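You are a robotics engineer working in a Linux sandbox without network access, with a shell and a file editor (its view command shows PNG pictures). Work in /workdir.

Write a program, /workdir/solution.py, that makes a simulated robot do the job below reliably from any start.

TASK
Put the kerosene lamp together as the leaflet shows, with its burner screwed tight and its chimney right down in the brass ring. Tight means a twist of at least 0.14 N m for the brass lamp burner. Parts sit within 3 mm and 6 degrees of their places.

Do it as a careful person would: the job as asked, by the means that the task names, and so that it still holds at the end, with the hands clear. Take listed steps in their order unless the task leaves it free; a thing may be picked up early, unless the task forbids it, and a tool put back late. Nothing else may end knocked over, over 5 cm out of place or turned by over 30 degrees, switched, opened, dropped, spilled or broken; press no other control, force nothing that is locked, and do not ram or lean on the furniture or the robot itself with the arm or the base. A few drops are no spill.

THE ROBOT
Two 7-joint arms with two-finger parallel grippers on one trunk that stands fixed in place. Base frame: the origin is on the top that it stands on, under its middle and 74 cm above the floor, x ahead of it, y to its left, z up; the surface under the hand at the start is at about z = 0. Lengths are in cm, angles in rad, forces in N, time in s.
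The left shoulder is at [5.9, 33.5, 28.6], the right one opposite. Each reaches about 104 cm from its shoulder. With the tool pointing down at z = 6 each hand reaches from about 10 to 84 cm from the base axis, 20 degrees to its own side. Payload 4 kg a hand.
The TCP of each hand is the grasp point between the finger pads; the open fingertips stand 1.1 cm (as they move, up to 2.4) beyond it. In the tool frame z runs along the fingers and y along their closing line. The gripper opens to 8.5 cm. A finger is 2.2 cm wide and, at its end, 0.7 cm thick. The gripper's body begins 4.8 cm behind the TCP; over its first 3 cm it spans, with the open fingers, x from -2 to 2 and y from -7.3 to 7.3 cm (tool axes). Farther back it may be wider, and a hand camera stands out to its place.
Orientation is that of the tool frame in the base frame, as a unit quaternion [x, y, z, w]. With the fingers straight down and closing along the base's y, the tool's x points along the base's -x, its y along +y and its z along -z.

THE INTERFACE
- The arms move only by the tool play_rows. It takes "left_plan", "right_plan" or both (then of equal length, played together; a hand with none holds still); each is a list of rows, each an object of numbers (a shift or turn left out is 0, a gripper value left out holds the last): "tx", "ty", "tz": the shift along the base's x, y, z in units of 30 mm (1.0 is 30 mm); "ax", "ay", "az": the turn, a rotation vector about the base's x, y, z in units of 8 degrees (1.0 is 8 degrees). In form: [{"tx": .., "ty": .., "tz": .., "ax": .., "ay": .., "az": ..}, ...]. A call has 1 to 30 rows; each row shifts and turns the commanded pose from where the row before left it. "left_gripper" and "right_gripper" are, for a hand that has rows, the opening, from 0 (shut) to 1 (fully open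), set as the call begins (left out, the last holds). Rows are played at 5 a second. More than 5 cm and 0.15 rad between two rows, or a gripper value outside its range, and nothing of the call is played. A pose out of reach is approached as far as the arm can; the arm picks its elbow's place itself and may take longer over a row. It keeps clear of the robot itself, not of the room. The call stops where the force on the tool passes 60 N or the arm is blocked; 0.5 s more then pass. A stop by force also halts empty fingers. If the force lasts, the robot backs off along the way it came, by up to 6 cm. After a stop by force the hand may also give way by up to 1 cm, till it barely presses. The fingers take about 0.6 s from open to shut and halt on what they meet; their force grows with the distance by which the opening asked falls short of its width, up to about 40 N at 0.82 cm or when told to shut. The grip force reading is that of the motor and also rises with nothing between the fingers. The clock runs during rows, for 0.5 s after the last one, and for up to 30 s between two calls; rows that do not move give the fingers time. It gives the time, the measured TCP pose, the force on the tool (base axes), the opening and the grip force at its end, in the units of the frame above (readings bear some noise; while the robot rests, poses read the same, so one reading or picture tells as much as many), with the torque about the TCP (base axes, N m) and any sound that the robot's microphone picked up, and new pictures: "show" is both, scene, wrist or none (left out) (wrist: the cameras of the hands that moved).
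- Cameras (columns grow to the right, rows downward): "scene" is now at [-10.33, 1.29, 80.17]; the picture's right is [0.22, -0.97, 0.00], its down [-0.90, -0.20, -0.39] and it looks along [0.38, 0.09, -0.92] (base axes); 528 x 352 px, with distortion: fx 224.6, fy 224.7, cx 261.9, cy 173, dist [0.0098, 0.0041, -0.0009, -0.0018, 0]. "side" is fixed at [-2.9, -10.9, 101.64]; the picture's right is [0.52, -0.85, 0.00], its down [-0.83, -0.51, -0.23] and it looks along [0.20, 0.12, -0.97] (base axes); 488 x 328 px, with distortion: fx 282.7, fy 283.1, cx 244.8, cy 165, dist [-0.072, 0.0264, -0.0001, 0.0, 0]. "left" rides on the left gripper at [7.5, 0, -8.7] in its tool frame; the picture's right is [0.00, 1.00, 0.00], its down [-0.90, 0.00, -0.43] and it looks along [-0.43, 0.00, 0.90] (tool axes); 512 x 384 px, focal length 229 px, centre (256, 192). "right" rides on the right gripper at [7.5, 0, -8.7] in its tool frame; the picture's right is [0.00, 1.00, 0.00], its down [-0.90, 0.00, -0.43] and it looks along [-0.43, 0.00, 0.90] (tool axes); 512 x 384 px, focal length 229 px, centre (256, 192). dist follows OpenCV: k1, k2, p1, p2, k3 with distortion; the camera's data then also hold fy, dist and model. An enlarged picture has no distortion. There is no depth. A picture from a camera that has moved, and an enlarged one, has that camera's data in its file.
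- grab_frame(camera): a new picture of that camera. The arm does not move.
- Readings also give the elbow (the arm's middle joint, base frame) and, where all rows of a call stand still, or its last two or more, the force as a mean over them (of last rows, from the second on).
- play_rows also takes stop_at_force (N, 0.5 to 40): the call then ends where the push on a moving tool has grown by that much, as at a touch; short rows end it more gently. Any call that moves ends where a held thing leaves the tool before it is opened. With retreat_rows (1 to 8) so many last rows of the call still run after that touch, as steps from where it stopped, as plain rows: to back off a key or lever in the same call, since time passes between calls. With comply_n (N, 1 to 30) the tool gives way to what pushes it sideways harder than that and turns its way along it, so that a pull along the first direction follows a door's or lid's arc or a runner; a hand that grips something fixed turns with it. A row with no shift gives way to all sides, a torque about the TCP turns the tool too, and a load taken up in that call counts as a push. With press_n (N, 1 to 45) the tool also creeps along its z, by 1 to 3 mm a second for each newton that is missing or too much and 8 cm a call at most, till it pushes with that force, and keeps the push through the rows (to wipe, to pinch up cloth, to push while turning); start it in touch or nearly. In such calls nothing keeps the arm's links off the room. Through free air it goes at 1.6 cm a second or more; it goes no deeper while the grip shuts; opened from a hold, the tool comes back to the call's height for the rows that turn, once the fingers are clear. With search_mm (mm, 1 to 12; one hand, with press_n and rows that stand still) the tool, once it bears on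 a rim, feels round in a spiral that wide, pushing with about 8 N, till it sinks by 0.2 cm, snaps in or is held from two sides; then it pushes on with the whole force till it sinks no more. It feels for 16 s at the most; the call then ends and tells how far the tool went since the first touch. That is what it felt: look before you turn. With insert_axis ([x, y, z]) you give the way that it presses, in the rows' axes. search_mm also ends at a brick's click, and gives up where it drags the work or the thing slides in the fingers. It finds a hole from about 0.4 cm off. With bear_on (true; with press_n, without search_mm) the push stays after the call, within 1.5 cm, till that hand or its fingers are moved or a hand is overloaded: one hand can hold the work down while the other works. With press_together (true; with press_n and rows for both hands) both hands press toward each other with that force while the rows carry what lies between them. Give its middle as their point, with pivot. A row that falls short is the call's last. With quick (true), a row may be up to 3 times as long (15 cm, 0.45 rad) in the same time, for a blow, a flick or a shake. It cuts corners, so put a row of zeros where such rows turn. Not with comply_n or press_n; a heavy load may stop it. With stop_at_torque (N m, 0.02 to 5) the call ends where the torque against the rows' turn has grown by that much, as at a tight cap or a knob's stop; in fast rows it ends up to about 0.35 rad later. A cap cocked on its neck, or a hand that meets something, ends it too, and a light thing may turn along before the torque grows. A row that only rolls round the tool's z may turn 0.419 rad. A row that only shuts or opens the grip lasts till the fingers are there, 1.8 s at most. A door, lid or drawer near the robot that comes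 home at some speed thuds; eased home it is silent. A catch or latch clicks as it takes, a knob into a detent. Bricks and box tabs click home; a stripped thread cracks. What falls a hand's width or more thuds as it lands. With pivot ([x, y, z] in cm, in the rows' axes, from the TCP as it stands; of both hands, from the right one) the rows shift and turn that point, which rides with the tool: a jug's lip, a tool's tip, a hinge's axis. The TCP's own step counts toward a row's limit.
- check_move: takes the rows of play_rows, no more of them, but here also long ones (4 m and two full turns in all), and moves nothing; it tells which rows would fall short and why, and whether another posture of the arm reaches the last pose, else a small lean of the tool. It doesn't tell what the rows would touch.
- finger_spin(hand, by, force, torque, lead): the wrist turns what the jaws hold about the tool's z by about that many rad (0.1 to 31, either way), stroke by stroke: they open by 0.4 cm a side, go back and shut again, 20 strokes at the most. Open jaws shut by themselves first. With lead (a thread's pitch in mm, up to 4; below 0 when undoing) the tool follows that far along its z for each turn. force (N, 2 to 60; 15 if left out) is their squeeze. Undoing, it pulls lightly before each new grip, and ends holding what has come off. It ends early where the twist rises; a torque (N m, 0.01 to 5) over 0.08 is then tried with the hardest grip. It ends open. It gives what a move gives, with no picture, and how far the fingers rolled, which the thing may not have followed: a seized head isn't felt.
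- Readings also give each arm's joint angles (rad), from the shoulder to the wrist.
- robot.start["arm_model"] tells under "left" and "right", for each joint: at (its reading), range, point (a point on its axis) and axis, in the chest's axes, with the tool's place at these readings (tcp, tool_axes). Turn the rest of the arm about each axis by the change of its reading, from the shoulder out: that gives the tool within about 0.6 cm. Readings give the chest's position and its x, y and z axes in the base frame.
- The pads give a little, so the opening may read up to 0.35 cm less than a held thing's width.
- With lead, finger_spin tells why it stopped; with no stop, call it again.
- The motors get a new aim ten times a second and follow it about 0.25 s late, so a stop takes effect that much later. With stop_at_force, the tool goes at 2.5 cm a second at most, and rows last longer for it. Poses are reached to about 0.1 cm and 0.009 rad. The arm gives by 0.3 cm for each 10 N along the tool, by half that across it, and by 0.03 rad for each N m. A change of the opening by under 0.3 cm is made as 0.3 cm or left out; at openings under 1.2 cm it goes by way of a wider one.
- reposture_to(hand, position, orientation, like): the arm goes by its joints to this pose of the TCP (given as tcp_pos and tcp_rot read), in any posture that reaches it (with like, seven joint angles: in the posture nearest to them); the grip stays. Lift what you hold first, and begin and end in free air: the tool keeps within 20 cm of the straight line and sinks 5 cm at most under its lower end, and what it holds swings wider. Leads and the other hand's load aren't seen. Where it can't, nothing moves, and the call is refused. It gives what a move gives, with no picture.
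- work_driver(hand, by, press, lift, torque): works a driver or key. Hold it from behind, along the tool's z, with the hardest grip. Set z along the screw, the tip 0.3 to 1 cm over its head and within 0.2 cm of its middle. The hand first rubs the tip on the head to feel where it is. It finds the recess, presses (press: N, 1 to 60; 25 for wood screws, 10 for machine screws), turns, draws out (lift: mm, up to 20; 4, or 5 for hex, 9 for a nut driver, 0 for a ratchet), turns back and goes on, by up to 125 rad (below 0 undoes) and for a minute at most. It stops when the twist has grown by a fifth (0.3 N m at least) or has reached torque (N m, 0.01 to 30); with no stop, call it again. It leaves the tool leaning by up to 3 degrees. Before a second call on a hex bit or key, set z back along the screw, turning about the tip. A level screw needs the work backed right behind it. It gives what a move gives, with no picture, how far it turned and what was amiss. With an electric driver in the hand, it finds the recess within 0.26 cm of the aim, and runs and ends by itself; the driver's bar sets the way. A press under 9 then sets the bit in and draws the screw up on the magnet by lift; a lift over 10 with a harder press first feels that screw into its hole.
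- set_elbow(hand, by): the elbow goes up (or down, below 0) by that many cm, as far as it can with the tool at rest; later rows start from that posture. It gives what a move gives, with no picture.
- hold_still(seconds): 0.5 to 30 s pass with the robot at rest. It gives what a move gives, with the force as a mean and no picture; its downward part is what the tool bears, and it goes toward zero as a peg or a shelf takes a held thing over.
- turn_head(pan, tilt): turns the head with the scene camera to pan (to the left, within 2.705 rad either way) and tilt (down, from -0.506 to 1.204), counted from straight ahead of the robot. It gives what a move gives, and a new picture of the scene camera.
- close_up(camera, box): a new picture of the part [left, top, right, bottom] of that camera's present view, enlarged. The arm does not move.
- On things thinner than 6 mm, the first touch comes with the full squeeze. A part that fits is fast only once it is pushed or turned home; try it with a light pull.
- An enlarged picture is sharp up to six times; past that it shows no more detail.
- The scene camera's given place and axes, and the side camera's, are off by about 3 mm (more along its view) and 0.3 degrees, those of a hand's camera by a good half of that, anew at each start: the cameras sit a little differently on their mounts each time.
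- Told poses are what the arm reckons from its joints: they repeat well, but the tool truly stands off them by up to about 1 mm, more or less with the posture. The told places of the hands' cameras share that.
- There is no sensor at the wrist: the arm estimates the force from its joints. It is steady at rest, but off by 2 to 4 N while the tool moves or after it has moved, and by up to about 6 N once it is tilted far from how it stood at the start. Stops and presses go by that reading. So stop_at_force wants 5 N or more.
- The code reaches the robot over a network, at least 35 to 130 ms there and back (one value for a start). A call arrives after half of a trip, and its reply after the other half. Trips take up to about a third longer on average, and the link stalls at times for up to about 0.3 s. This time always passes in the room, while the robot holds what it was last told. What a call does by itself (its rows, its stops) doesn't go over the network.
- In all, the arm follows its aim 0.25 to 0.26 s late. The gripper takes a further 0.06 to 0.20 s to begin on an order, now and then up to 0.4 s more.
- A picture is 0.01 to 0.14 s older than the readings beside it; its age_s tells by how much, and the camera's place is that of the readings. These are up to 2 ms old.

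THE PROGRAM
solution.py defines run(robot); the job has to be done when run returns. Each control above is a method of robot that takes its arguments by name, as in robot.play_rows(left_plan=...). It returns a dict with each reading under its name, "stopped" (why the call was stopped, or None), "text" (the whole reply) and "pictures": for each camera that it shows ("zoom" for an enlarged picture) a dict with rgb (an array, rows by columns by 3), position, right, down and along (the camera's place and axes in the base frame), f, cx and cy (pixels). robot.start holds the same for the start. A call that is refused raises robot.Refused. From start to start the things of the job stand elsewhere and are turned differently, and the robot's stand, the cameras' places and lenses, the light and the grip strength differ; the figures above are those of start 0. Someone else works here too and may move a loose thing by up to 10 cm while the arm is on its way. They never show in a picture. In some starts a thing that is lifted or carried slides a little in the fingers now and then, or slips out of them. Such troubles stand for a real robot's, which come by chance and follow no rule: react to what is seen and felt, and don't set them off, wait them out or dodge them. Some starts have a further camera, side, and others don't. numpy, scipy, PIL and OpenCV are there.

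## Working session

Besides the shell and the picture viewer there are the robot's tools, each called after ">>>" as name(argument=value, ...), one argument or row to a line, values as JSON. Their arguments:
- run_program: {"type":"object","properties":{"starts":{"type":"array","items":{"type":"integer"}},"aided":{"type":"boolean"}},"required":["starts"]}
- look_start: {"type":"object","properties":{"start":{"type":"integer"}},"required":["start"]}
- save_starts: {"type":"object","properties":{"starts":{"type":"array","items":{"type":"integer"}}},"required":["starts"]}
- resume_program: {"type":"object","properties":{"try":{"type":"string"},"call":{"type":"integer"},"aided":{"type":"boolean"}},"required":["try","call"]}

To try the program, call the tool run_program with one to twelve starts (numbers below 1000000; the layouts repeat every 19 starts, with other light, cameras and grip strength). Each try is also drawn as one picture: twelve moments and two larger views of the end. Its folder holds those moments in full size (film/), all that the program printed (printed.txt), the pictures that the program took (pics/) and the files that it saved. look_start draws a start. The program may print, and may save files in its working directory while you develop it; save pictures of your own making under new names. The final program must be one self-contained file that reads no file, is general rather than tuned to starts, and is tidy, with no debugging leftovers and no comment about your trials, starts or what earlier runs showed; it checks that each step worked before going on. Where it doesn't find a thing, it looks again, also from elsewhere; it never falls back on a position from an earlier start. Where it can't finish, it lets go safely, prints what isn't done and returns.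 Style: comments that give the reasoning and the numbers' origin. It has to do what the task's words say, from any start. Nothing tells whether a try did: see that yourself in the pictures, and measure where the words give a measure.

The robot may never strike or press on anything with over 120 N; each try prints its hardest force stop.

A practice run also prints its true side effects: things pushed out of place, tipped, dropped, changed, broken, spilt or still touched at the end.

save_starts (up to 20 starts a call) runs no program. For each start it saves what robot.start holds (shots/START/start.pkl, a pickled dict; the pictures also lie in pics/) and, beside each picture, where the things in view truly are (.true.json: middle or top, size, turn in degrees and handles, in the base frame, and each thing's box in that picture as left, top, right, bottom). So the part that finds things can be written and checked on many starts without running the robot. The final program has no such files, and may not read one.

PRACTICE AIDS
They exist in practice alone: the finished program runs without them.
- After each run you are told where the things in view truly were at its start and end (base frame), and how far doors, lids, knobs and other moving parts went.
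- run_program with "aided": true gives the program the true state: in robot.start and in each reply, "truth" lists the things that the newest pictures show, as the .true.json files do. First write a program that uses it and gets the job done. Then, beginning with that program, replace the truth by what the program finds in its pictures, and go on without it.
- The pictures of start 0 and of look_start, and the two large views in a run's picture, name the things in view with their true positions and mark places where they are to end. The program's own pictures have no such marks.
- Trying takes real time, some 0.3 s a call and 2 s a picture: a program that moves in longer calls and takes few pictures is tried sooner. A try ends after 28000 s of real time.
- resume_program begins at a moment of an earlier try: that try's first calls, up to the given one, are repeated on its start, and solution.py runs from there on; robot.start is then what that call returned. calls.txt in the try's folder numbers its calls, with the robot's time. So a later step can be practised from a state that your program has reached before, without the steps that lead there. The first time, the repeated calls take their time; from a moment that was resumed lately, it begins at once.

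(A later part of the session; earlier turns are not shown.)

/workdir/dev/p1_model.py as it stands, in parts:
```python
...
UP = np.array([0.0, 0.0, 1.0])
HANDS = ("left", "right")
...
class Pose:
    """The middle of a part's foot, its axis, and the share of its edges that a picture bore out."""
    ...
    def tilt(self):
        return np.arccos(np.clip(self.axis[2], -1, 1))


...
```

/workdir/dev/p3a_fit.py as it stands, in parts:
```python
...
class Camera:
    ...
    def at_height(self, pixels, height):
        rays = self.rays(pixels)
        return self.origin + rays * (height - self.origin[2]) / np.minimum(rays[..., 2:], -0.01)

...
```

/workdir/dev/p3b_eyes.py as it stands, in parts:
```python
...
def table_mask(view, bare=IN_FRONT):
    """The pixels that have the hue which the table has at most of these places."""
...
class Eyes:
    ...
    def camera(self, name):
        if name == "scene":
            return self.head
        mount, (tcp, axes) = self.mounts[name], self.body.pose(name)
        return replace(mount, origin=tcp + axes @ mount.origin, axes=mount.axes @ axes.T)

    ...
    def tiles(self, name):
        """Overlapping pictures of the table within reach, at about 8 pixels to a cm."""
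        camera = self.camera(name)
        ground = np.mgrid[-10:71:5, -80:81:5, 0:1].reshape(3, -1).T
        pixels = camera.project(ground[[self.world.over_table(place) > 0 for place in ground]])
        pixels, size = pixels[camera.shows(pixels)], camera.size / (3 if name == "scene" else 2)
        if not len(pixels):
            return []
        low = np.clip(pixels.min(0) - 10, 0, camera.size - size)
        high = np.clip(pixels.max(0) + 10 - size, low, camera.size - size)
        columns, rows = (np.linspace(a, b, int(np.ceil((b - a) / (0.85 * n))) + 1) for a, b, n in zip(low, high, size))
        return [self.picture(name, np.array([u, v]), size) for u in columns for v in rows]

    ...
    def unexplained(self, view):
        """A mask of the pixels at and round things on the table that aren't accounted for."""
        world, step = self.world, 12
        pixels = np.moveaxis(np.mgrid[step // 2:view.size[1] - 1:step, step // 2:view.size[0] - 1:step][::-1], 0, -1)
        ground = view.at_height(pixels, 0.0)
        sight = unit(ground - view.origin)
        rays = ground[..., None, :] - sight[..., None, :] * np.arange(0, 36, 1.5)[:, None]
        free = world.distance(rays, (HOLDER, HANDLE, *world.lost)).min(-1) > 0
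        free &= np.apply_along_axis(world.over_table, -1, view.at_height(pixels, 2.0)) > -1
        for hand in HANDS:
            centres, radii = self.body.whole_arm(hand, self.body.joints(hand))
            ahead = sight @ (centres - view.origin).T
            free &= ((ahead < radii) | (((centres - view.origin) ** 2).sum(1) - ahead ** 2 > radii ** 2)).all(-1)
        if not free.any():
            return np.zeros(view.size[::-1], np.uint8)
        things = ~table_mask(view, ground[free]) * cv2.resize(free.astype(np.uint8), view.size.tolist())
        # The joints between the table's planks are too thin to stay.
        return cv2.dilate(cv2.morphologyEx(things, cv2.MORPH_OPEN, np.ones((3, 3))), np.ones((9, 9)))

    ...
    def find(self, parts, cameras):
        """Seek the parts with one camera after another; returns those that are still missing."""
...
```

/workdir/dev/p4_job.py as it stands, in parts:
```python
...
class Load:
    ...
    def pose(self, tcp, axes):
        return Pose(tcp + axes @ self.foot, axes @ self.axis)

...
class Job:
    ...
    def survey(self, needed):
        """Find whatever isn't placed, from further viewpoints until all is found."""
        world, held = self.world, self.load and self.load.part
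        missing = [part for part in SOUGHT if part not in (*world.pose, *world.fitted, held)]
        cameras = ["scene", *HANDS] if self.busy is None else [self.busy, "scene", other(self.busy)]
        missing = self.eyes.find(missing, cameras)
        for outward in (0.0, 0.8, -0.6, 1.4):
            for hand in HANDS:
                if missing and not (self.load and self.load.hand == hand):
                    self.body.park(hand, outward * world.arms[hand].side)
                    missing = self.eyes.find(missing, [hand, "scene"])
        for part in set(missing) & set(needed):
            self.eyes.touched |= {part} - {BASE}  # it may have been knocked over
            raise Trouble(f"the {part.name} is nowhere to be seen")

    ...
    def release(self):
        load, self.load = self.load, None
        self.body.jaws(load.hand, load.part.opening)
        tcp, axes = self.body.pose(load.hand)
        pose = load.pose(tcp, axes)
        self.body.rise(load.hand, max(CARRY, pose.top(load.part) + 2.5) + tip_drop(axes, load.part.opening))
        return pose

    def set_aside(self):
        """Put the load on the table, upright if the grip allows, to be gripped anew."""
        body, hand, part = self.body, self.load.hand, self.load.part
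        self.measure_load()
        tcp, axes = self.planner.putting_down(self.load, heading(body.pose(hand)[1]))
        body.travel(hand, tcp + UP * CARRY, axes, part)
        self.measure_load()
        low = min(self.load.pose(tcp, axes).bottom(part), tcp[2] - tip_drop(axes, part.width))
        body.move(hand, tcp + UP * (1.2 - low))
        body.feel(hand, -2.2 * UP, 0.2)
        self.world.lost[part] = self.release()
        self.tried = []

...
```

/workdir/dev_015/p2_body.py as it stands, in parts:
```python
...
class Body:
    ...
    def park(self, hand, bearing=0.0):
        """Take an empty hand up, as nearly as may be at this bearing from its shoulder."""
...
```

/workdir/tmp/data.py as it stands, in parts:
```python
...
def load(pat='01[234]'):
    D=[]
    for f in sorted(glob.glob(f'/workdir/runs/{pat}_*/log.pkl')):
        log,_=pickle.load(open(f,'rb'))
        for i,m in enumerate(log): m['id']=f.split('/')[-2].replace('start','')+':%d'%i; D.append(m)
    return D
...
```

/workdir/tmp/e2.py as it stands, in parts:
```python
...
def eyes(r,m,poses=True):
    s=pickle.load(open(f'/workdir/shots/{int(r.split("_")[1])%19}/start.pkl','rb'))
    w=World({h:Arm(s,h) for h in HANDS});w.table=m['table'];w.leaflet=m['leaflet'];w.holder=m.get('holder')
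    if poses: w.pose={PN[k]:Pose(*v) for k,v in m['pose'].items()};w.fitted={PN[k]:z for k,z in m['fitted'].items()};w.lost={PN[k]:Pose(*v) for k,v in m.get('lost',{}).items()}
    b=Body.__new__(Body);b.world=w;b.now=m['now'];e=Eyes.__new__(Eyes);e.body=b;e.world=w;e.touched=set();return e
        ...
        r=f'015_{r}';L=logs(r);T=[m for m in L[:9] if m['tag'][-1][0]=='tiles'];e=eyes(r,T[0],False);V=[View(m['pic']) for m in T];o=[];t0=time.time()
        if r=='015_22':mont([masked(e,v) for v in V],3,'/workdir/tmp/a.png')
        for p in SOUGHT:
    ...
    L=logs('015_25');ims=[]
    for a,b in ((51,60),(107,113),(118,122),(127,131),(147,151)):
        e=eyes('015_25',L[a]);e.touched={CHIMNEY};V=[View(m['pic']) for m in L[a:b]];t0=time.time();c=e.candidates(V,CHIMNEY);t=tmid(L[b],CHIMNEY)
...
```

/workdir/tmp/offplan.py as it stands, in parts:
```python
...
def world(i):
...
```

View /workdir/tmp/a.png

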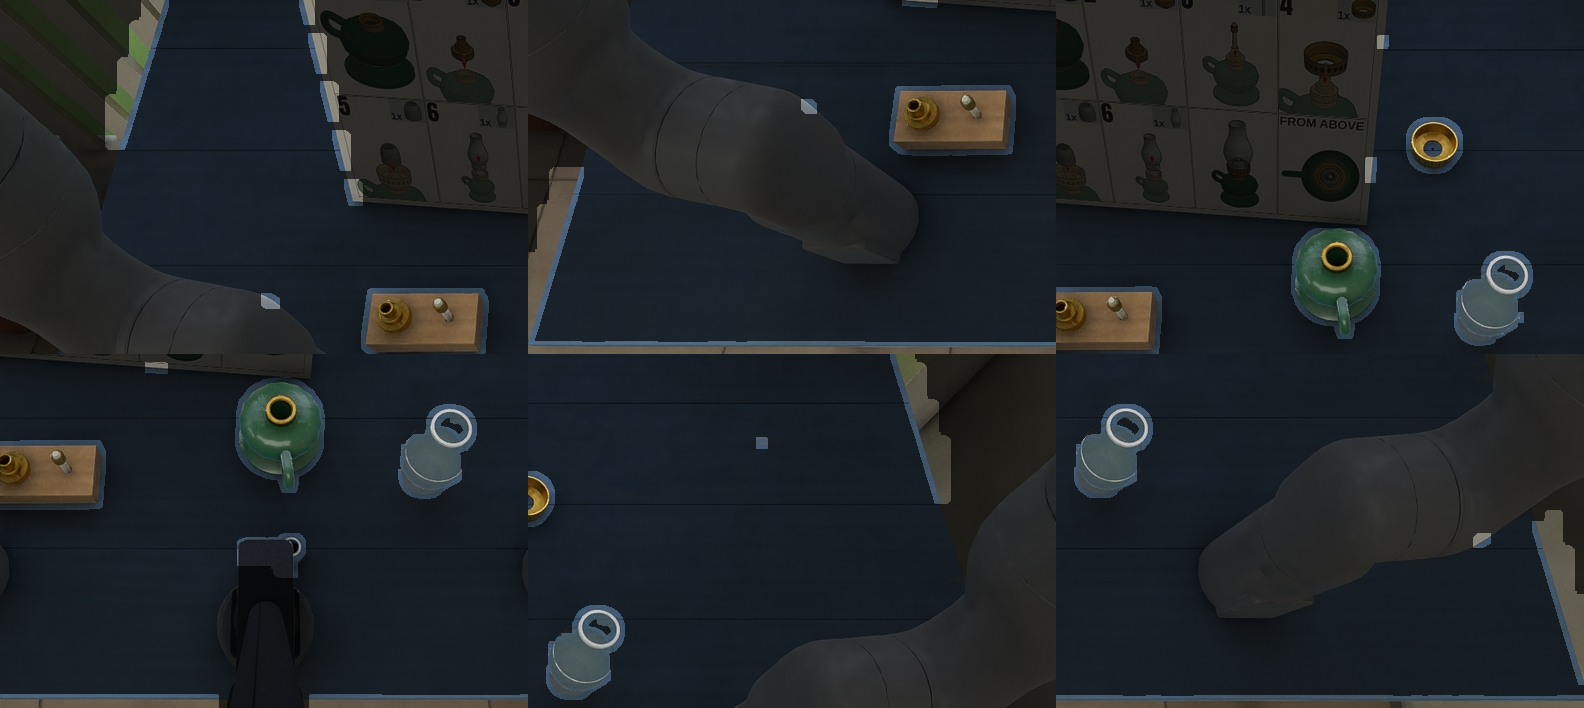

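View /workdir/tmp/b.png

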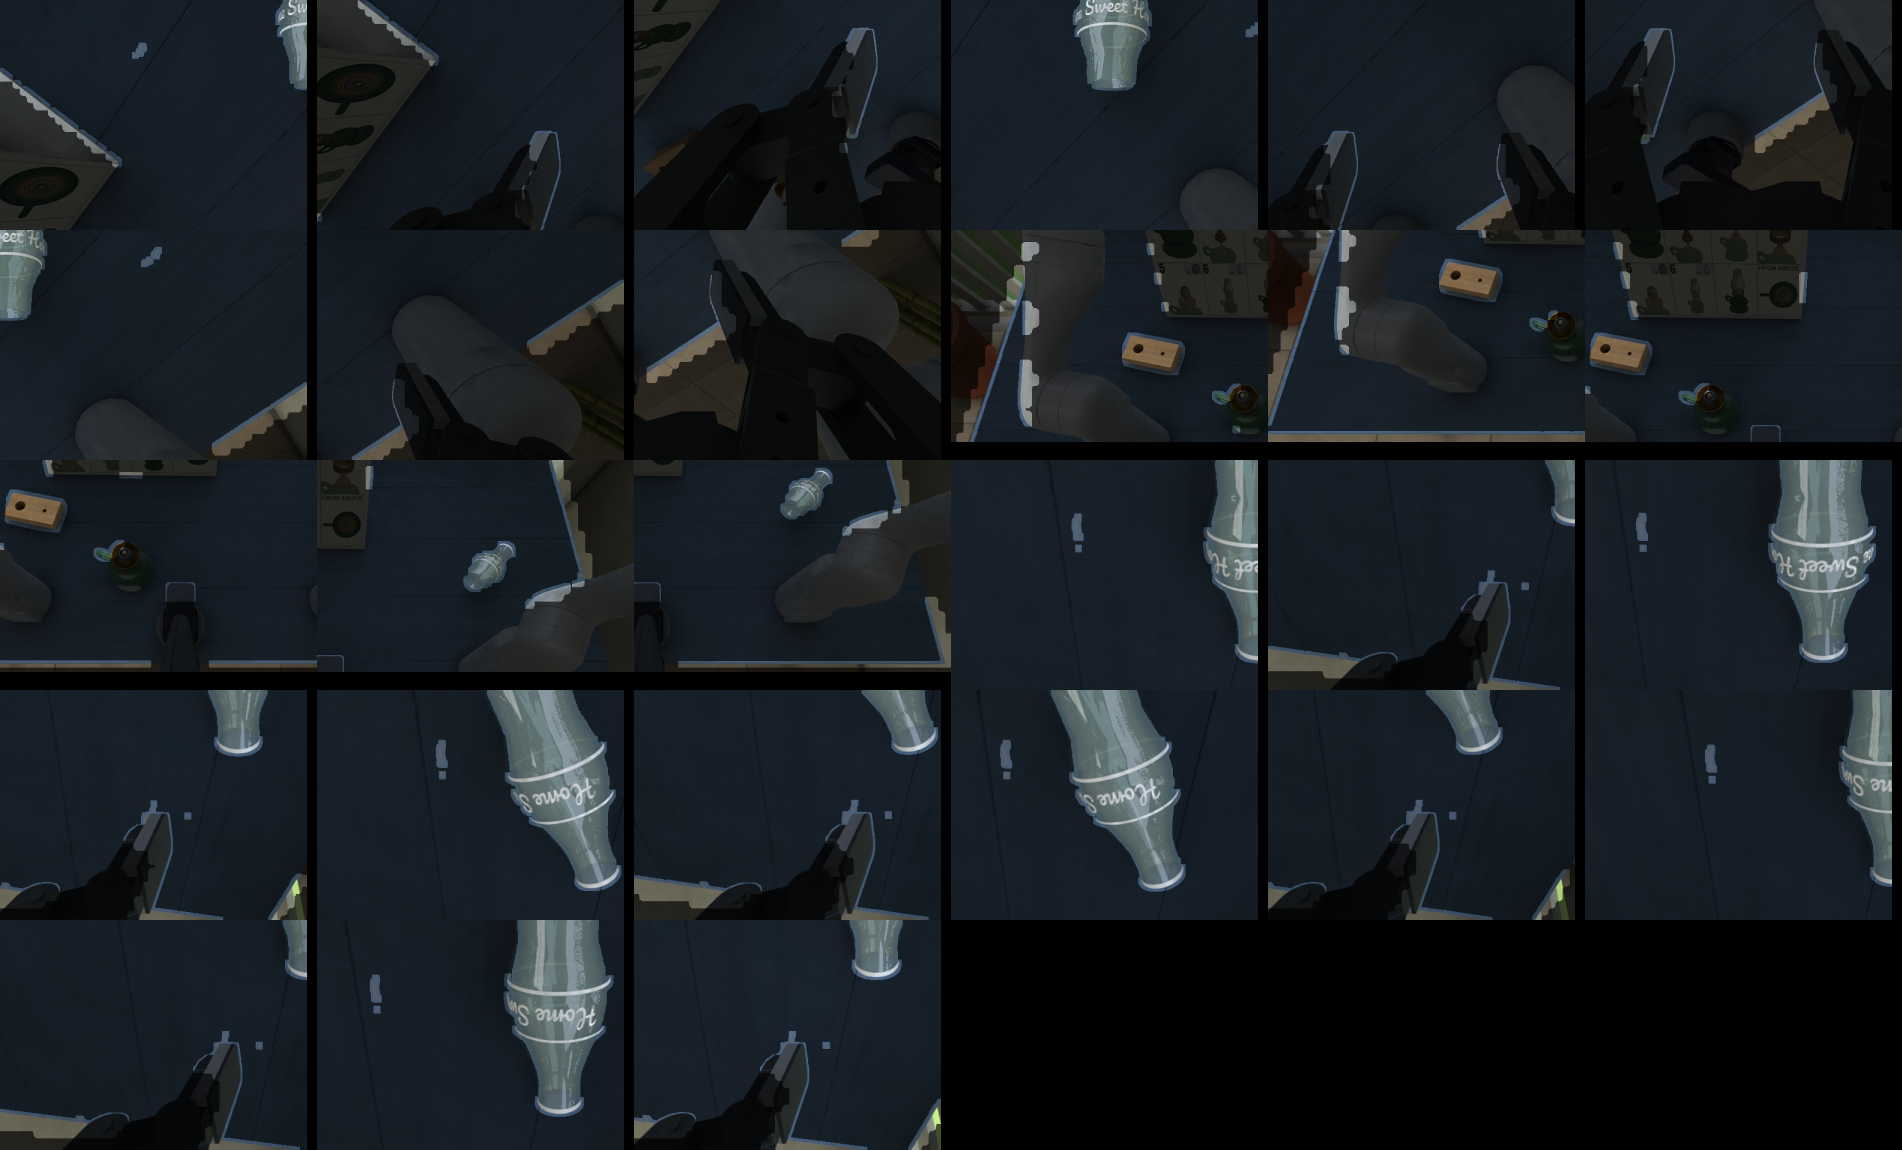

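```bash
cd /workdir && python3 - <<'EOF'
def sub(f,a,b):
    s=open(f).read(); assert s.count(a)==1,(f,a,s.count(a)); open(f,'w').write(s.replace(a,b))
f='dev/p3b_eyes.py'
sub(f,'''        things = ~table_mask(view, ground[free]) * cv2.resize(free.astype(np.uint8), view.size.tolist())
''','''        # The steel dome mirrors the table's hue, but is lighter or darker than what is round it.
        grey = view.rgb.mean(2).astype(np.uint8)
        things = ~table_mask(view, ground[free]) | (np.abs(np.log((grey + 8.0) / (cv2.medianBlur(grey, 51) + 8.0))) > 0.2)
        things = things * cv2.resize(free.astype(np.uint8), view.size.tolist())
''')
sub(f,'''camera.size / (3 if name == "scene" else 2)''','''camera.size / np.ceil(8 * camera.origin[2] / camera.f - 0.2)''')
sub(f,'''        free &= np.apply_along_axis(world.over_table, -1, view.at_height(pixels, 2.0)) > -1
''','''        free &= np.apply_along_axis(world.over_table, -1, view.at_height(pixels, 2.0)) > 0
''')
sub(f,'''.min(-1) > 0
''','''.min(-1) > 0.3
''')
f='dev/p4_job.py'
s=open(f).read();a=s.index('''        cameras = ["scene", *HANDS] if''');b=s.index('        for part in set(missing) & set(needed)')
s=s[:a]+'''        # What someone has moved is still in sight of the hand; what has fallen may be anywhere.
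        if self.busy and not self.eyes.touched & set(missing):
            missing = self.eyes.find(missing, [self.busy])
        for outward in (0.0, 0.8, -0.6, 1.4):
            for hand in sorted(HANDS, key=lambda hand: hand != self.busy):
                if missing and not (self.load and self.load.hand == hand):
                    self.body.park(hand, outward * world.arms[hand].side)
                    missing = self.eyes.find(missing, ["scene", hand])
'''+s[b:]
open(f,'w').write(s)
sub(f,'''        self.world.lost[part] = self.release()
''','''        pose = self.release()
        if pose.tilt() < 0.2:
            self.world.pose[part] = Pose(pose.foot * [1, 1, 0], UP)
        else:  # it topples into one of its ways of lying
            self.world.lost[part] = pose
''')
EOF
cd tmp && sed -i "s/if r=='015_22':mont/if r=='015_30':mont/; s/for a,b in ((51,60),(107,113),(118,122),(127,131),(147,151))/for a,b in ((107,113),)/" e2.py && python3 e2.py
```

```text
015_19 base 0.86*,0.64,0.52,0.52 | ring 0.88*,0.45,0.41,0.39 | chimney 0.66*,0.39 | dome 0.56*,0.50,0.31,0.31 | burner 0.59*,0.32,0.30 | wick 0.55* 1.8s
015_20 base 0.87*,0.57,0.54,0.50 | ring 0.88*,0.44,0.37,0.34 | chimney 0.64*,0.37 | dome 0.62*,0.49,0.35,0.32 | burner 0.58*,0.36 | wick 0.63*,0.34 1.8s
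015_21 base 0.82*,0.66,0.56,0.55 | ring 0.89*,0.45,0.41,0.40 | chimney 0.68*,0.35 | dome 0.62*,0.51,0.37 | burner 0.59* | wick 0.48*,0.35 2.0s
015_22 base 0.88*,0.56,0.53,0.53 | ring 0.86*,0.44,0.39,0.38 | chimney 0.66*,0.33 | dome 0.50,0.36,0.33,0.32* | burner 0.59*,0.34 | wick 0.61* 1.5s
015_23 base 0.85*,0.63,0.55,0.50 | ring 0.90*,0.50,0.43,0.41 | chimney 0.71*,0.41,0.35 | dome 0.67*,0.52,0.36,0.32 | burner 0.62*,0.35 | wick 0.59*,0.39 2.0s
015_24 base 0.90*,0.59,0.56,0.54 | ring 0.89*,0.46,0.40,0.34 | chimney 0.73*,0.39 | dome 0.67*,0.51,0.34,0.31 | burner 0.62*,0.31 | wick 0.60*,0.34 1.9s
015_25 base 0.87*,0.62,0.61,0.56 | ring 0.89*,0.48,0.44,0.43 | chimney 0.72*,0.38 | dome 0.65*,0.49,0.35,0.35 | burner 0.59*,0.34,0.32,0.30 | wick 0.52* 1.9s
015_26 base 0.89*,0.69,0.55,0.52 | ring 0.91*,0.45,0.43,0.40 | chimney 0.71*,0.31 | dome 0.59*,0.46,0.35,0.34 | burner 0.61*,0.31 | wick 0.49* 1.8s
015_27 base 0.85*,0.59,0.57,0.57 | ring 0.88*,0.46,0.40,0.39 | chimney 0.69*,0.40,0.31 | dome 0.60*,0.52,0.35,0.31 | burner 0.55*,0.34 | wick 0.61* 1.8s
015_28 base 0.90*,0.60,0.59,0.39 | ring 0.86*,0.42,0.31,0.31 | chimney 0.43*,0.32 | dome 0.63*,0.54,0.35 | burner 0.63*,0.31,0.30 | wick 0.47* 2.0s
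015_29 base 0.88*,0.62,0.55,0.48 | ring 0.87*,0.47,0.41,0.38 | chimney 0.68*,0.38,0.33 | dome 0.60*,0.51,0.33,0.32 | burner 0.58*,0.30 | wick 0.58* 1.8s
015_30 base 0.89*,0.59,0.47,0.30 | ring 0.88*,0.34,0.34 | chimney 0.62* | dome 0.34 | burner 0.34 | wick 0.42* 2.0s
107 [ 31.4 -38.2   3.2] [('0.69', array([0., 0., 0.])), ('0.60', array([-1.,  2.,  1.])), ('0.53', array([-2., 70.,  0.])), ('0.49', array([-3.,  4.,  4.]))] 25.2s
```

View /workdir/tmp/a.png

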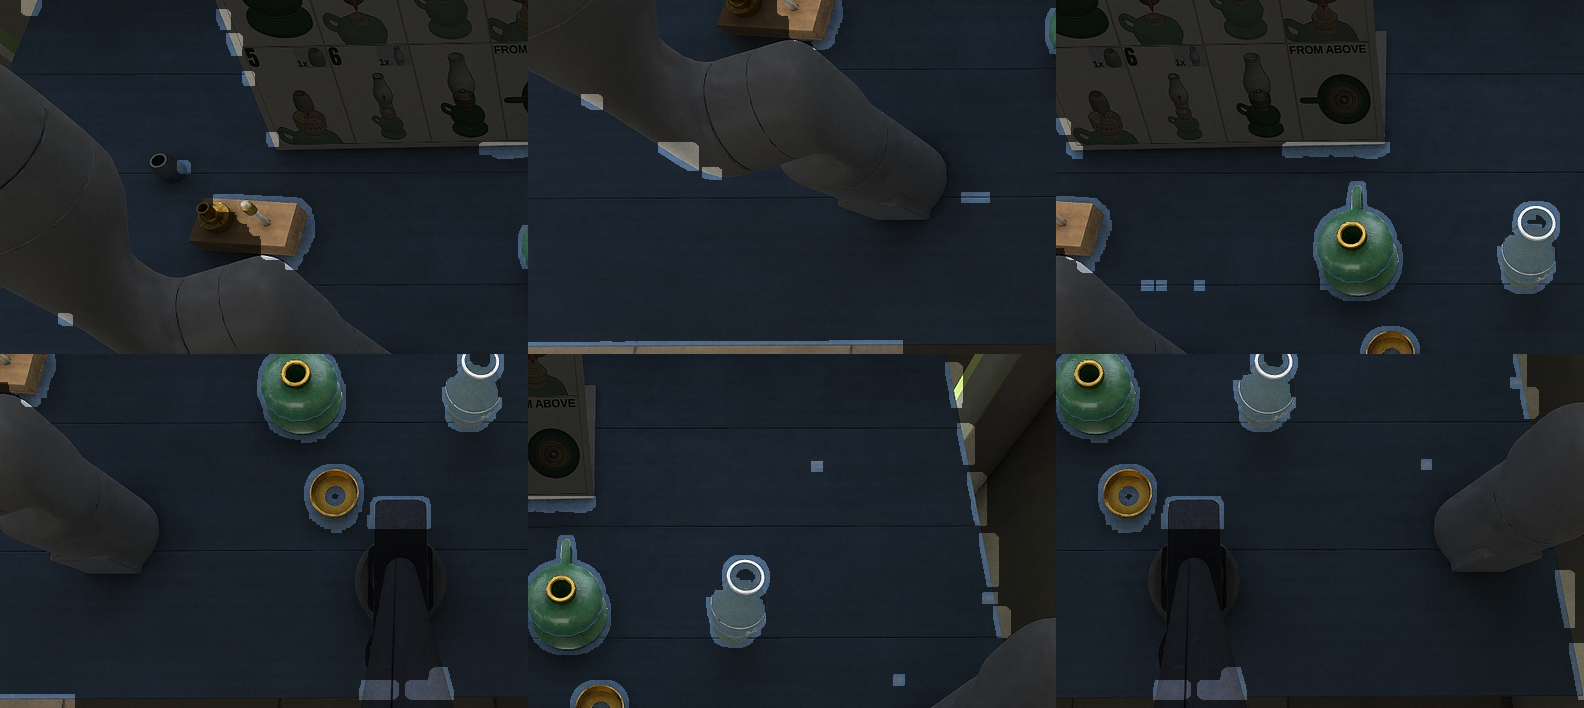

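```bash
cd /workdir && ls && wc -l dev/*.py && cat dev/mk.sh && cat dev/p1_model.py
```

```text
dev
dev_015
pics
runs
shots
solution.py
start0
tmp
    95 dev/base.py
    24 dev/e1.py
    24 dev/e2.py
    23 dev/e3.py
    19 dev/e4.py
    19 dev/e5.py
    18 dev/e6.py
    74 dev/fake_eyes.py
    72 dev/hooks.py
   348 dev/p1_model.py
   208 dev/p2_body.py
   214 dev/p3a_fit.py
   274 dev/p3b_eyes.py
    57 dev/p3b_search.py
   450 dev/p4_job.py
     6 dev/profiles.py
     2 dev/s0.py
    12 dev/t.py
  1939 total
#!/bin/bash
cd /workdir/dev; cat "$@" > /workdir/solution.py
"""Put the kerosene lamp together: burner, wick, ring, dome and chimney, in the leaflet's order.

Lengths are in cm, angles in rad, forces in N, and places in the robot's base frame.
"""
from contextlib import suppress
from copy import copy
from dataclasses import dataclass, replace

import cv2
import numpy as np
from scipy import ndimage
from scipy.spatial.transform import Rotation, Slerp

UP = np.array([0.0, 0.0, 1.0])
HANDS = ("left", "right")
YAWS = np.linspace(-np.pi, np.pi, 24, endpoint=False)


class Trouble(Exception):
    """A step did not work; the message says what was seen or felt."""


def other(hand):
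    return HANDS[1 - HANDS.index(hand)]


def unit(v):
    return v / np.maximum(np.linalg.norm(v, axis=-1, keepdims=True), 1e-9)


def turn(axis, angle):
    """Rotation matrices about one axis, for one angle or an array of them."""
    angle = np.asarray(angle, float)
    vectors = angle.reshape(-1, 1) * np.asarray(axis, float)
    return Rotation.from_rotvec(vectors).as_matrix().reshape(angle.shape + (3, 3))


def turn_between(a, b):
    """The rotation vector that takes orientation a to b."""
    return Rotation.from_matrix(b @ a.T).as_rotvec()


def righting(axis):
    """The shortest rotation that makes this axis upright."""
    normal = np.cross(axis, UP)
    return turn(unit(normal), np.arctan2(np.linalg.norm(normal), axis[2]))


def tool_axes(yaw, lean=0.0):
    """Fingers down, the camera looking along the heading yaw, the fingers leant that way.

    The lean is about the closing line, so the pads stay upright and hold a round part squarely.
    """
    return turn(UP, yaw) @ turn([0, -1, 0], lean) @ np.diag([-1.0, 1.0, -1.0])


def heading(axes):
    """The yaw of a tool, read from its closing line."""
    return np.arctan2(-axes[0, 1], axes[1, 1])


def slant(axes, axis=UP):
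    """The lean that the tool has when this axis of a part is upright."""
    return np.arctan2(-axes[..., 0] @ axis, -axes[..., 2] @ axis)


def wrap(angle):
    return (angle + np.pi) % (2 * np.pi) - np.pi


def fingertip(gap):
    """How far the fingertips stand beyond the TCP: 1.1 cm open, 2.4 cm shut, on a 5.7 cm link."""
    return np.sqrt(5.715 ** 2 - (gap / 2 - 0.6) ** 2) - 3.283


# ---------------------------------------------------------------- the parts

@dataclass(eq=False)
class Part:
    """A turned part. Its sizes are measured in enlarged pictures and with the jaws."""
    name: str
    profile: list            # corners of its section: radius, height, 1 where an edge shows
    rest: float = 0.0        # height of its foot where it stands at first
    seat: float = 0.0        # height of its foot on the lamp
    catch: float = 0.0       # this far over its seat it is already captive, and may be let go
    floor: float = 7.0       # on the lamp the fingertips have to stay above this
    width: float = 0.0       # that the jaws read when they hold it
    tips: float = 0.0        # height of the fingertips over its foot
    opening: float = 0.0     # of the jaws on their way down
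    max_slant: float = 0.55  # of the tool to its axis, when it is set on the lamp
    leans: tuple = (-1.2, 0.68)  # past these the wrist, or the camera, would touch the table beside it

    def __post_init__(self):
        self.profile = np.array(self.profile, float)
        self.radius, self.height = self.profile[:, :2].max(0)


BASE = Part("base", [
    (0, 0, 0), (4.6, 0, 0), (4.6, 0.5, 0), (2.5, 1.5, 0), (4.8, 4.5, 0), (4.2, 5.9, 0), (1.68, 7.0, 0),
    (1.7, 8.07, 1), (1.6, 8.2, 1), (1.3, 8.2, 1), (1.15, 8.04, 1), (1.12, 7.0, 0), (0, 7.0, 0)])
BURNER = Part("burner", [
    (0.45, 0, 0), (1.08, 0, 0), (1.08, 0.7, 0), (1.86, 0.75, 1), (1.8, 1.9, 1), (1.2, 1.9, 1), (1.2, 2.64, 1),
    (1.05, 2.8, 1), (0.75, 2.8, 1), (0.75, 4.1, 1), (0.59, 4.1, 1), (0.44, 3.9, 1)],
    rest=2.3, seat=8.15, catch=0.25, width=3.75, tips=0.9, opening=6.0)
WICK = Part("wick", [
    (0, 0, 0), (0.4, 0.24, 1), (0.4, 5.8, 0), (0.67, 5.8, 1), (0.67, 6.9, 0), (0.6, 7.0, 1), (0.4, 7.0, 1),
    (0.4, 7.5, 0), (0.31, 7.6, 1), (0, 7.6, 0)],
    rest=0.6, seat=5.8, catch=3.5, floor=11.6, width=1.35, tips=5.3, opening=3.6, max_slant=0.9)
RING = Part("ring", [
    (1.28, 0, 1), (2.76, 0, 1), (2.89, 1.9, 1), (2.73, 1.9, 1), (2.55, 1.5, 0), (2.55, 0.3, 0), (1.24, 0.28, 1)],
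    seat=9.4, catch=0.85, width=5.7, tips=0.3, opening=8.0, max_slant=0.5)
# The dome is held on its straight skirt, and let go before the fingers get into the ring.
DOME = Part("dome", [
    (1.25, 0.12, 1), (1.37, 0, 1), (1.6, 0, 1), (1.6, 1.5, 1), (1.45, 2.4, 0), (1.05, 3.2, 1), (0.82, 3.2, 1),
    (1.2, 2.3, 0), (1.25, 1.5, 0)],
    seat=9.7, catch=1.9, floor=11.3, width=3.15, tips=0.65, opening=5.4, max_slant=0.2)
CHIMNEY = Part("chimney", [
    (2.5, 0, 0), (2.5, 1.7, 0), (3.42, 4.7, 0), (3.47, 6.0, 0), (3.34, 7.02, 1), (3.23, 7.13, 1), (2.33, 10.0, 0),
    (1.9, 12.0, 0), (1.95, 13.58, 0), (2.0, 13.58, 1), (2.0, 14.0, 1), (1.69, 14.0, 1), (1.5, 0, 0)],
    seat=9.7, catch=0.8, width=3.85, tips=11.7, opening=6.6, max_slant=0.5, leans=(-1.5, 1.2))
ORDER = (BURNER, WICK, RING, DOME, CHIMNEY)

BURNER_HOME = 7.5            # the burner's foot when its knurl bears on the neck
HOLDER = (6.0, 3.0, 3.0)     # half length, half width and height of the block for burner and wick
HOLES = 6.0                  # between the two holes in it
HANDLE = (8.2, 6.6)          # the base's handle may point any way: its reach from the axis, and its height
LEAFLET = (21.0, 19.3, 26.5)  # half width, depth and height of the board on its stand
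LEAFLET_LEAN = np.radians(30)
CARRY = 15.5                 # clears the tallest loose thing, wherever someone may put it
BITE = 0.9                   # how far the fingertips reach past the middle of a grip


@dataclass
class Pose:
    """The middle of a part's foot, its axis, and the share of its edges that a picture bore out."""
    foot: np.ndarray
    axis: np.ndarray
    score: float = 0.0

    def at(self, height):
        return self.foot + self.axis * height

    def top(self, part):
        """Height of the part's highest point."""
        r, z, _ = part.profile.T
        return self.foot[2] + (z * self.axis[2] + r * np.linalg.norm(self.axis[:2])).max()

    def bottom(self, part):
        return -Pose(-self.foot, -self.axis).top(part)

    def tilt(self):
        return np.arccos(np.clip(self.axis[2], -1, 1))


def lowest_corner(axes):
    """From the middle of a fingertip to its lowest corner; it is 2.2 cm wide, less the rounding."""
    return -0.9 * np.sign(np.round(axes[..., 2:, 0], 2)) * axes[..., 0]


def tip_drop(axes, gap):
    """How far the fingers reach below the TCP."""
    return -(fingertip(gap) * axes[..., 2] + lowest_corner(axes))[..., 2]


def grip_pose(part, pose, axes, floor):
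    """The TCP that puts the pads on the part's grip band, drawn back as far as the floor demands."""
    band, along = pose.at(part.tips + BITE), axes[..., 2]
    corner = BITE * along + lowest_corner(axes)
    lack = np.maximum(floor + 0.2 - (band + corner)[..., 2:], 0)
    return band + corner * lack / corner[..., 2:] + along * (BITE - fingertip(part.width))


# ---------------------------------------------------------------- the arms

FINGERS = 6                  # so many of an arm's spheres are fingers, which may come down to the table
MAX_ROLL = 2.75              # 0.3 short of the wrist's stop, as the elbow may be off its top


class Arm:
    """Shoulder, elbow and wrist as ball, hinge and ball; true to 2 mm, enough to plan with."""

    def __init__(self, start, hand):
        model = start["arm_model"][hand]
        points, axes = np.array(model["point"]), unit(np.array(model["axis"]))
        tcp = np.array(model["tcp"])
        for i in range(6, -1, -1):  # undo each joint's reading: the arm then points straight up
            back = turn(axes[i], -model["at"][i])
            points[i + 1:] = (points[i + 1:] - points[i]) @ back.T + points[i]
            axes[i + 1:] = axes[i + 1:] @ back.T
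            tcp = back @ (tcp - points[i]) + points[i]
        self.sign = np.sign(axes[range(7), [2, 1, 2, 1, 2, 1, 2]])
        self.shoulder = np.append(points[0, :2], points[1, 2]) + start["chest position"]
        self.links = np.diff([points[1, 2], points[3, 2], points[5, 2], tcp[2]])
        self.limits = np.array(model["range"])
        self.side = np.sign(self.shoulder[1])

    def forward(self, joints):
        """Elbow, wrist, TCP and tool axes for joint angles."""
        angles = joints * self.sign
        axes, place, places = np.eye(3), self.shoulder, []
        for i in range(7):
            axes = axes @ turn([0, i % 2, 1 - i % 2], angles[..., i])
            if i % 2:
                place = place + axes[..., 2] * self.links[i // 2]
                places.append(place)
        return (*places, axes @ np.diag([-1.0, -1.0, 1.0]))

    def posture(self, tcp, axes):
        """Joint angles with the elbow on top, and their least room to a limit (below 0: no reach)."""
        upper, fore, hand = self.links
        reach = tcp - hand * axes[..., 2] - self.shoulder
        span = np.linalg.norm(reach, axis=-1)
        elbow = np.arccos(np.clip((span ** 2 - upper ** 2 - fore ** 2) / (2 * upper * fore), -1, 1))
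        swing = np.arctan2(reach[..., 1], reach[..., 0])
        lift = np.arccos(reach[..., 2] / span) - np.arctan2(fore * np.sin(elbow), upper + fore * np.cos(elbow))
        forearm = turn(UP, swing) @ turn([0, 1, 0], lift + elbow)
        rest = np.swapaxes(forearm, -1, -2) @ axes @ np.diag([-1.0, -1.0, 1.0])
        twist = np.arctan2(rest[..., 1, 2], rest[..., 0, 2])
        bend = np.arccos(np.clip(rest[..., 2, 2], -1, 1))
        roll = np.arctan2(rest[..., 2, 1], -rest[..., 2, 0])
        joints = np.stack([swing, lift, 0 * lift, elbow, twist, bend, roll], -1) * self.sign
        room = np.minimum(joints - self.limits[:, 0], self.limits[:, 1] - joints)
        # Keep off a stretched elbow and a straight or folded-over wrist, where small moves need
        # wide swings. The roll's own limit is left to the caller.
        return joints, np.min([room[..., :6].min(-1), elbow - 0.4, bend - 0.15, 1.5 - np.abs(twist)], axis=0)

    def spheres(self, joints, gap):
        """Centres and radii of spheres that cover fingers, gripper, camera, wrist and forearm."""
        elbow, wrist, tcp, axes = self.forward(joints)
        tip, y = fingertip(gap), gap / 2
        pairs = [(0, y + 0.5, tip - 0.9, 1.15), (0, y + 0.8, tip - 2.4, 1.3), (0, y + 1.3, tip - 4.3, 1.6),
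                 (0, min(y + 2.4, 5.3), -4.3, 2.1), (0, 5.1, -6.8, 2.5), (0, 2.0, -7.3, 2.9),
                 (0, 2.6, -10.5, 3.6), (7.7, 1.0, -10.0, 2.9)]
        local = np.array([(x, s * y, z, r) for x, y, z, r in pairs for s in (-1, 1)]
                         + [(5.0, 0, -13.0, 3.0)] + [(0, 0, z, 5.0) for z in (-14.5, -19, -23.5, -28)])
        on_hand = tcp[..., None, :] + local[:, :3] @ np.swapaxes(axes, -1, -2)
        on_arm = wrist[..., None, :] + np.linspace(0, 1, 6)[:, None] * (elbow - wrist)[..., None, :]
        return np.concatenate([on_hand, on_arm], -2), np.append(local[:, 3], [6.0] * 6)


# ---------------------------------------------------------------- room to move

def outside(*beyond):
    """The distance to a body, from the distances beyond its faces; below 0 inside it."""
    return np.linalg.norm(np.maximum(beyond, 0), axis=0) + np.minimum(np.max(beyond, axis=0), 0)


def seen_from(points, place):
    """The coordinates of points in the frame of a thing with this x, y and heading."""
    return np.moveaxis((points - [place[0], place[1], 0]) @ turn(UP, place[2]), -1, 0)


def to_cylinder(points, place, radius, top):
    return outside(np.linalg.norm(points[..., :2] - place[:2], axis=-1) - radius, points[..., 2] - top)


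def to_rod(points, a, b, radius):
    a, line = np.asarray(a, float), np.subtract(b, a)
    share = np.clip((points - a) @ line / (line @ line), 0, 1)
    return np.linalg.norm(points - a - share[..., None] * line, axis=-1) - radius


def to_part(points, part, pose):
    height = (points - pose.foot) @ pose.axis
    beside = np.linalg.norm(np.cross(points - pose.foot, pose.axis), axis=-1)
    return outside(beside - part.radius, np.abs(height - part.height / 2) - part.height / 2)


def to_holder(points, holder):
    along, across, z = seen_from(points, holder)
    return outside(np.abs(along) - HOLDER[0], np.abs(across) - HOLDER[1], z - HOLDER[2])


def to_leaflet(points, leaflet):
    """Distance to the wedge under the board; leaflet is its lower edge's middle and heading."""
    half, depth, height = LEAFLET
    back, across, z = seen_from(points, leaflet)
    face = z * np.sin(LEAFLET_LEAN) - back * np.cos(LEAFLET_LEAN)
    return outside(np.max([face, z - height, back - depth, -back], axis=0), np.abs(across) - half)


class World:
    """What is known of the table and the things on it."""

    def __init__(self, arms):
        self.arms = arms
        self.table = None        # outline of the top
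        self.leaflet = None      # x, y and heading
        self.holder = None       # likewise
        self.pose = {}           # of the base, and of each part that is loose
        self.lost = {}           # where those that are missing were last; they may still be there
        self.fitted = {}         # the parts on the lamp, in order, with the heights of their feet

    def stack(self):
        """The lamp as it now stands: pairs of a part and the height of its foot."""
        return [(BASE, 0.0), *self.fitted.items()]

    def lose(self, part):
        if part in self.pose:
            self.lost[part] = self.pose.pop(part)

    def lamp_top(self):
        return max(z + part.height for part, z in self.stack())

    def over_table(self, place):
        """How far a place lies inside the table's edge."""
        return cv2.pointPolygonTest(self.table, (float(place[0]), float(place[1])), True)

    def support(self, part):
        """What a loose part rests on, and the height that the fingertips have to stay above."""
        middle = self.pose[part].at(part.height / 2)
        if middle[2] > BASE.height and np.linalg.norm((middle - self.pose[BASE].foot)[:2]) < BASE.radius:
            return BASE, part.floor
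        if middle[2] > HOLDER[2] and self.holder is not None and to_holder(middle * [1, 1, 0], self.holder) < 0:
            return HOLDER, HOLDER[2]
        return None, 0.0

    def distance(self, points, skip=()):
        """Distance from points to the nearest thing, leaving out those in skip."""
        # The head's stand: a foot with a bracket, and a pole that leans back to the head.
        near = [to_cylinder(points, np.array([-1.0, 0.0]), 6.5, 10.0),
                to_rod(points, (-3, 0, 8), (-12, 0, 72), 3.5), to_rod(points, (-14, 0, 80), (-12, 0, 80), 10.0)]
        near += [to_cylinder(points, arm.shoulder, 5.8, arm.shoulder[2] + 6) for arm in self.arms.values()]
        poses = {part: pose for part, pose in {**self.lost, **self.pose}.items() if part not in skip}
        near += [to_part(points, part, pose) for part, pose in poses.items()]
        if self.leaflet is not None:
            near.append(to_leaflet(points, self.leaflet))
        if self.holder is not None and HOLDER not in skip:
            near.append(to_holder(points, self.holder))
        if BASE in poses:
            sizes = [(part.radius, z + part.height) for part, z in self.fitted.items()] + [HANDLE]
            near += [to_cylinder(points, poses[BASE].foot, *size) for size in sizes if size not in skip]
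        return np.min(near, axis=0)

    def clearance(self, hand, joints, gap, skip=()):
        centres, radii = self.arms[hand].spheres(joints, gap)
        # The other arm can be swung aside, all but its upper arm, which stays about upright.
        column = to_cylinder(centres, self.arms[other(hand)].shoulder, 6.5, 75.0)
        free = np.minimum(self.distance(centres, skip), column) - radii
        return np.minimum(free.min(-1), 2 * (centres[..., 2] - radii)[..., FINGERS:].min(-1))

    def rate(self, hand, tcp, axes, gap, skip=()):
        """A cost for tool poses: low with room all round and at the joints, infinite if barred."""
        joints, room = self.arms[hand].posture(tcp, axes)
        room = np.minimum(room, MAX_ROLL - np.abs(joints[..., 6]))
        free = self.clearance(hand, joints, gap, skip)
        cost = np.clip(1 - room / 0.3, 0, 1) ** 2 + 3 * np.clip(1 - free / 4.0, 0, 2) ** 2
        return np.where((room > 0.03) & (free > 0.2), cost, np.inf)
```

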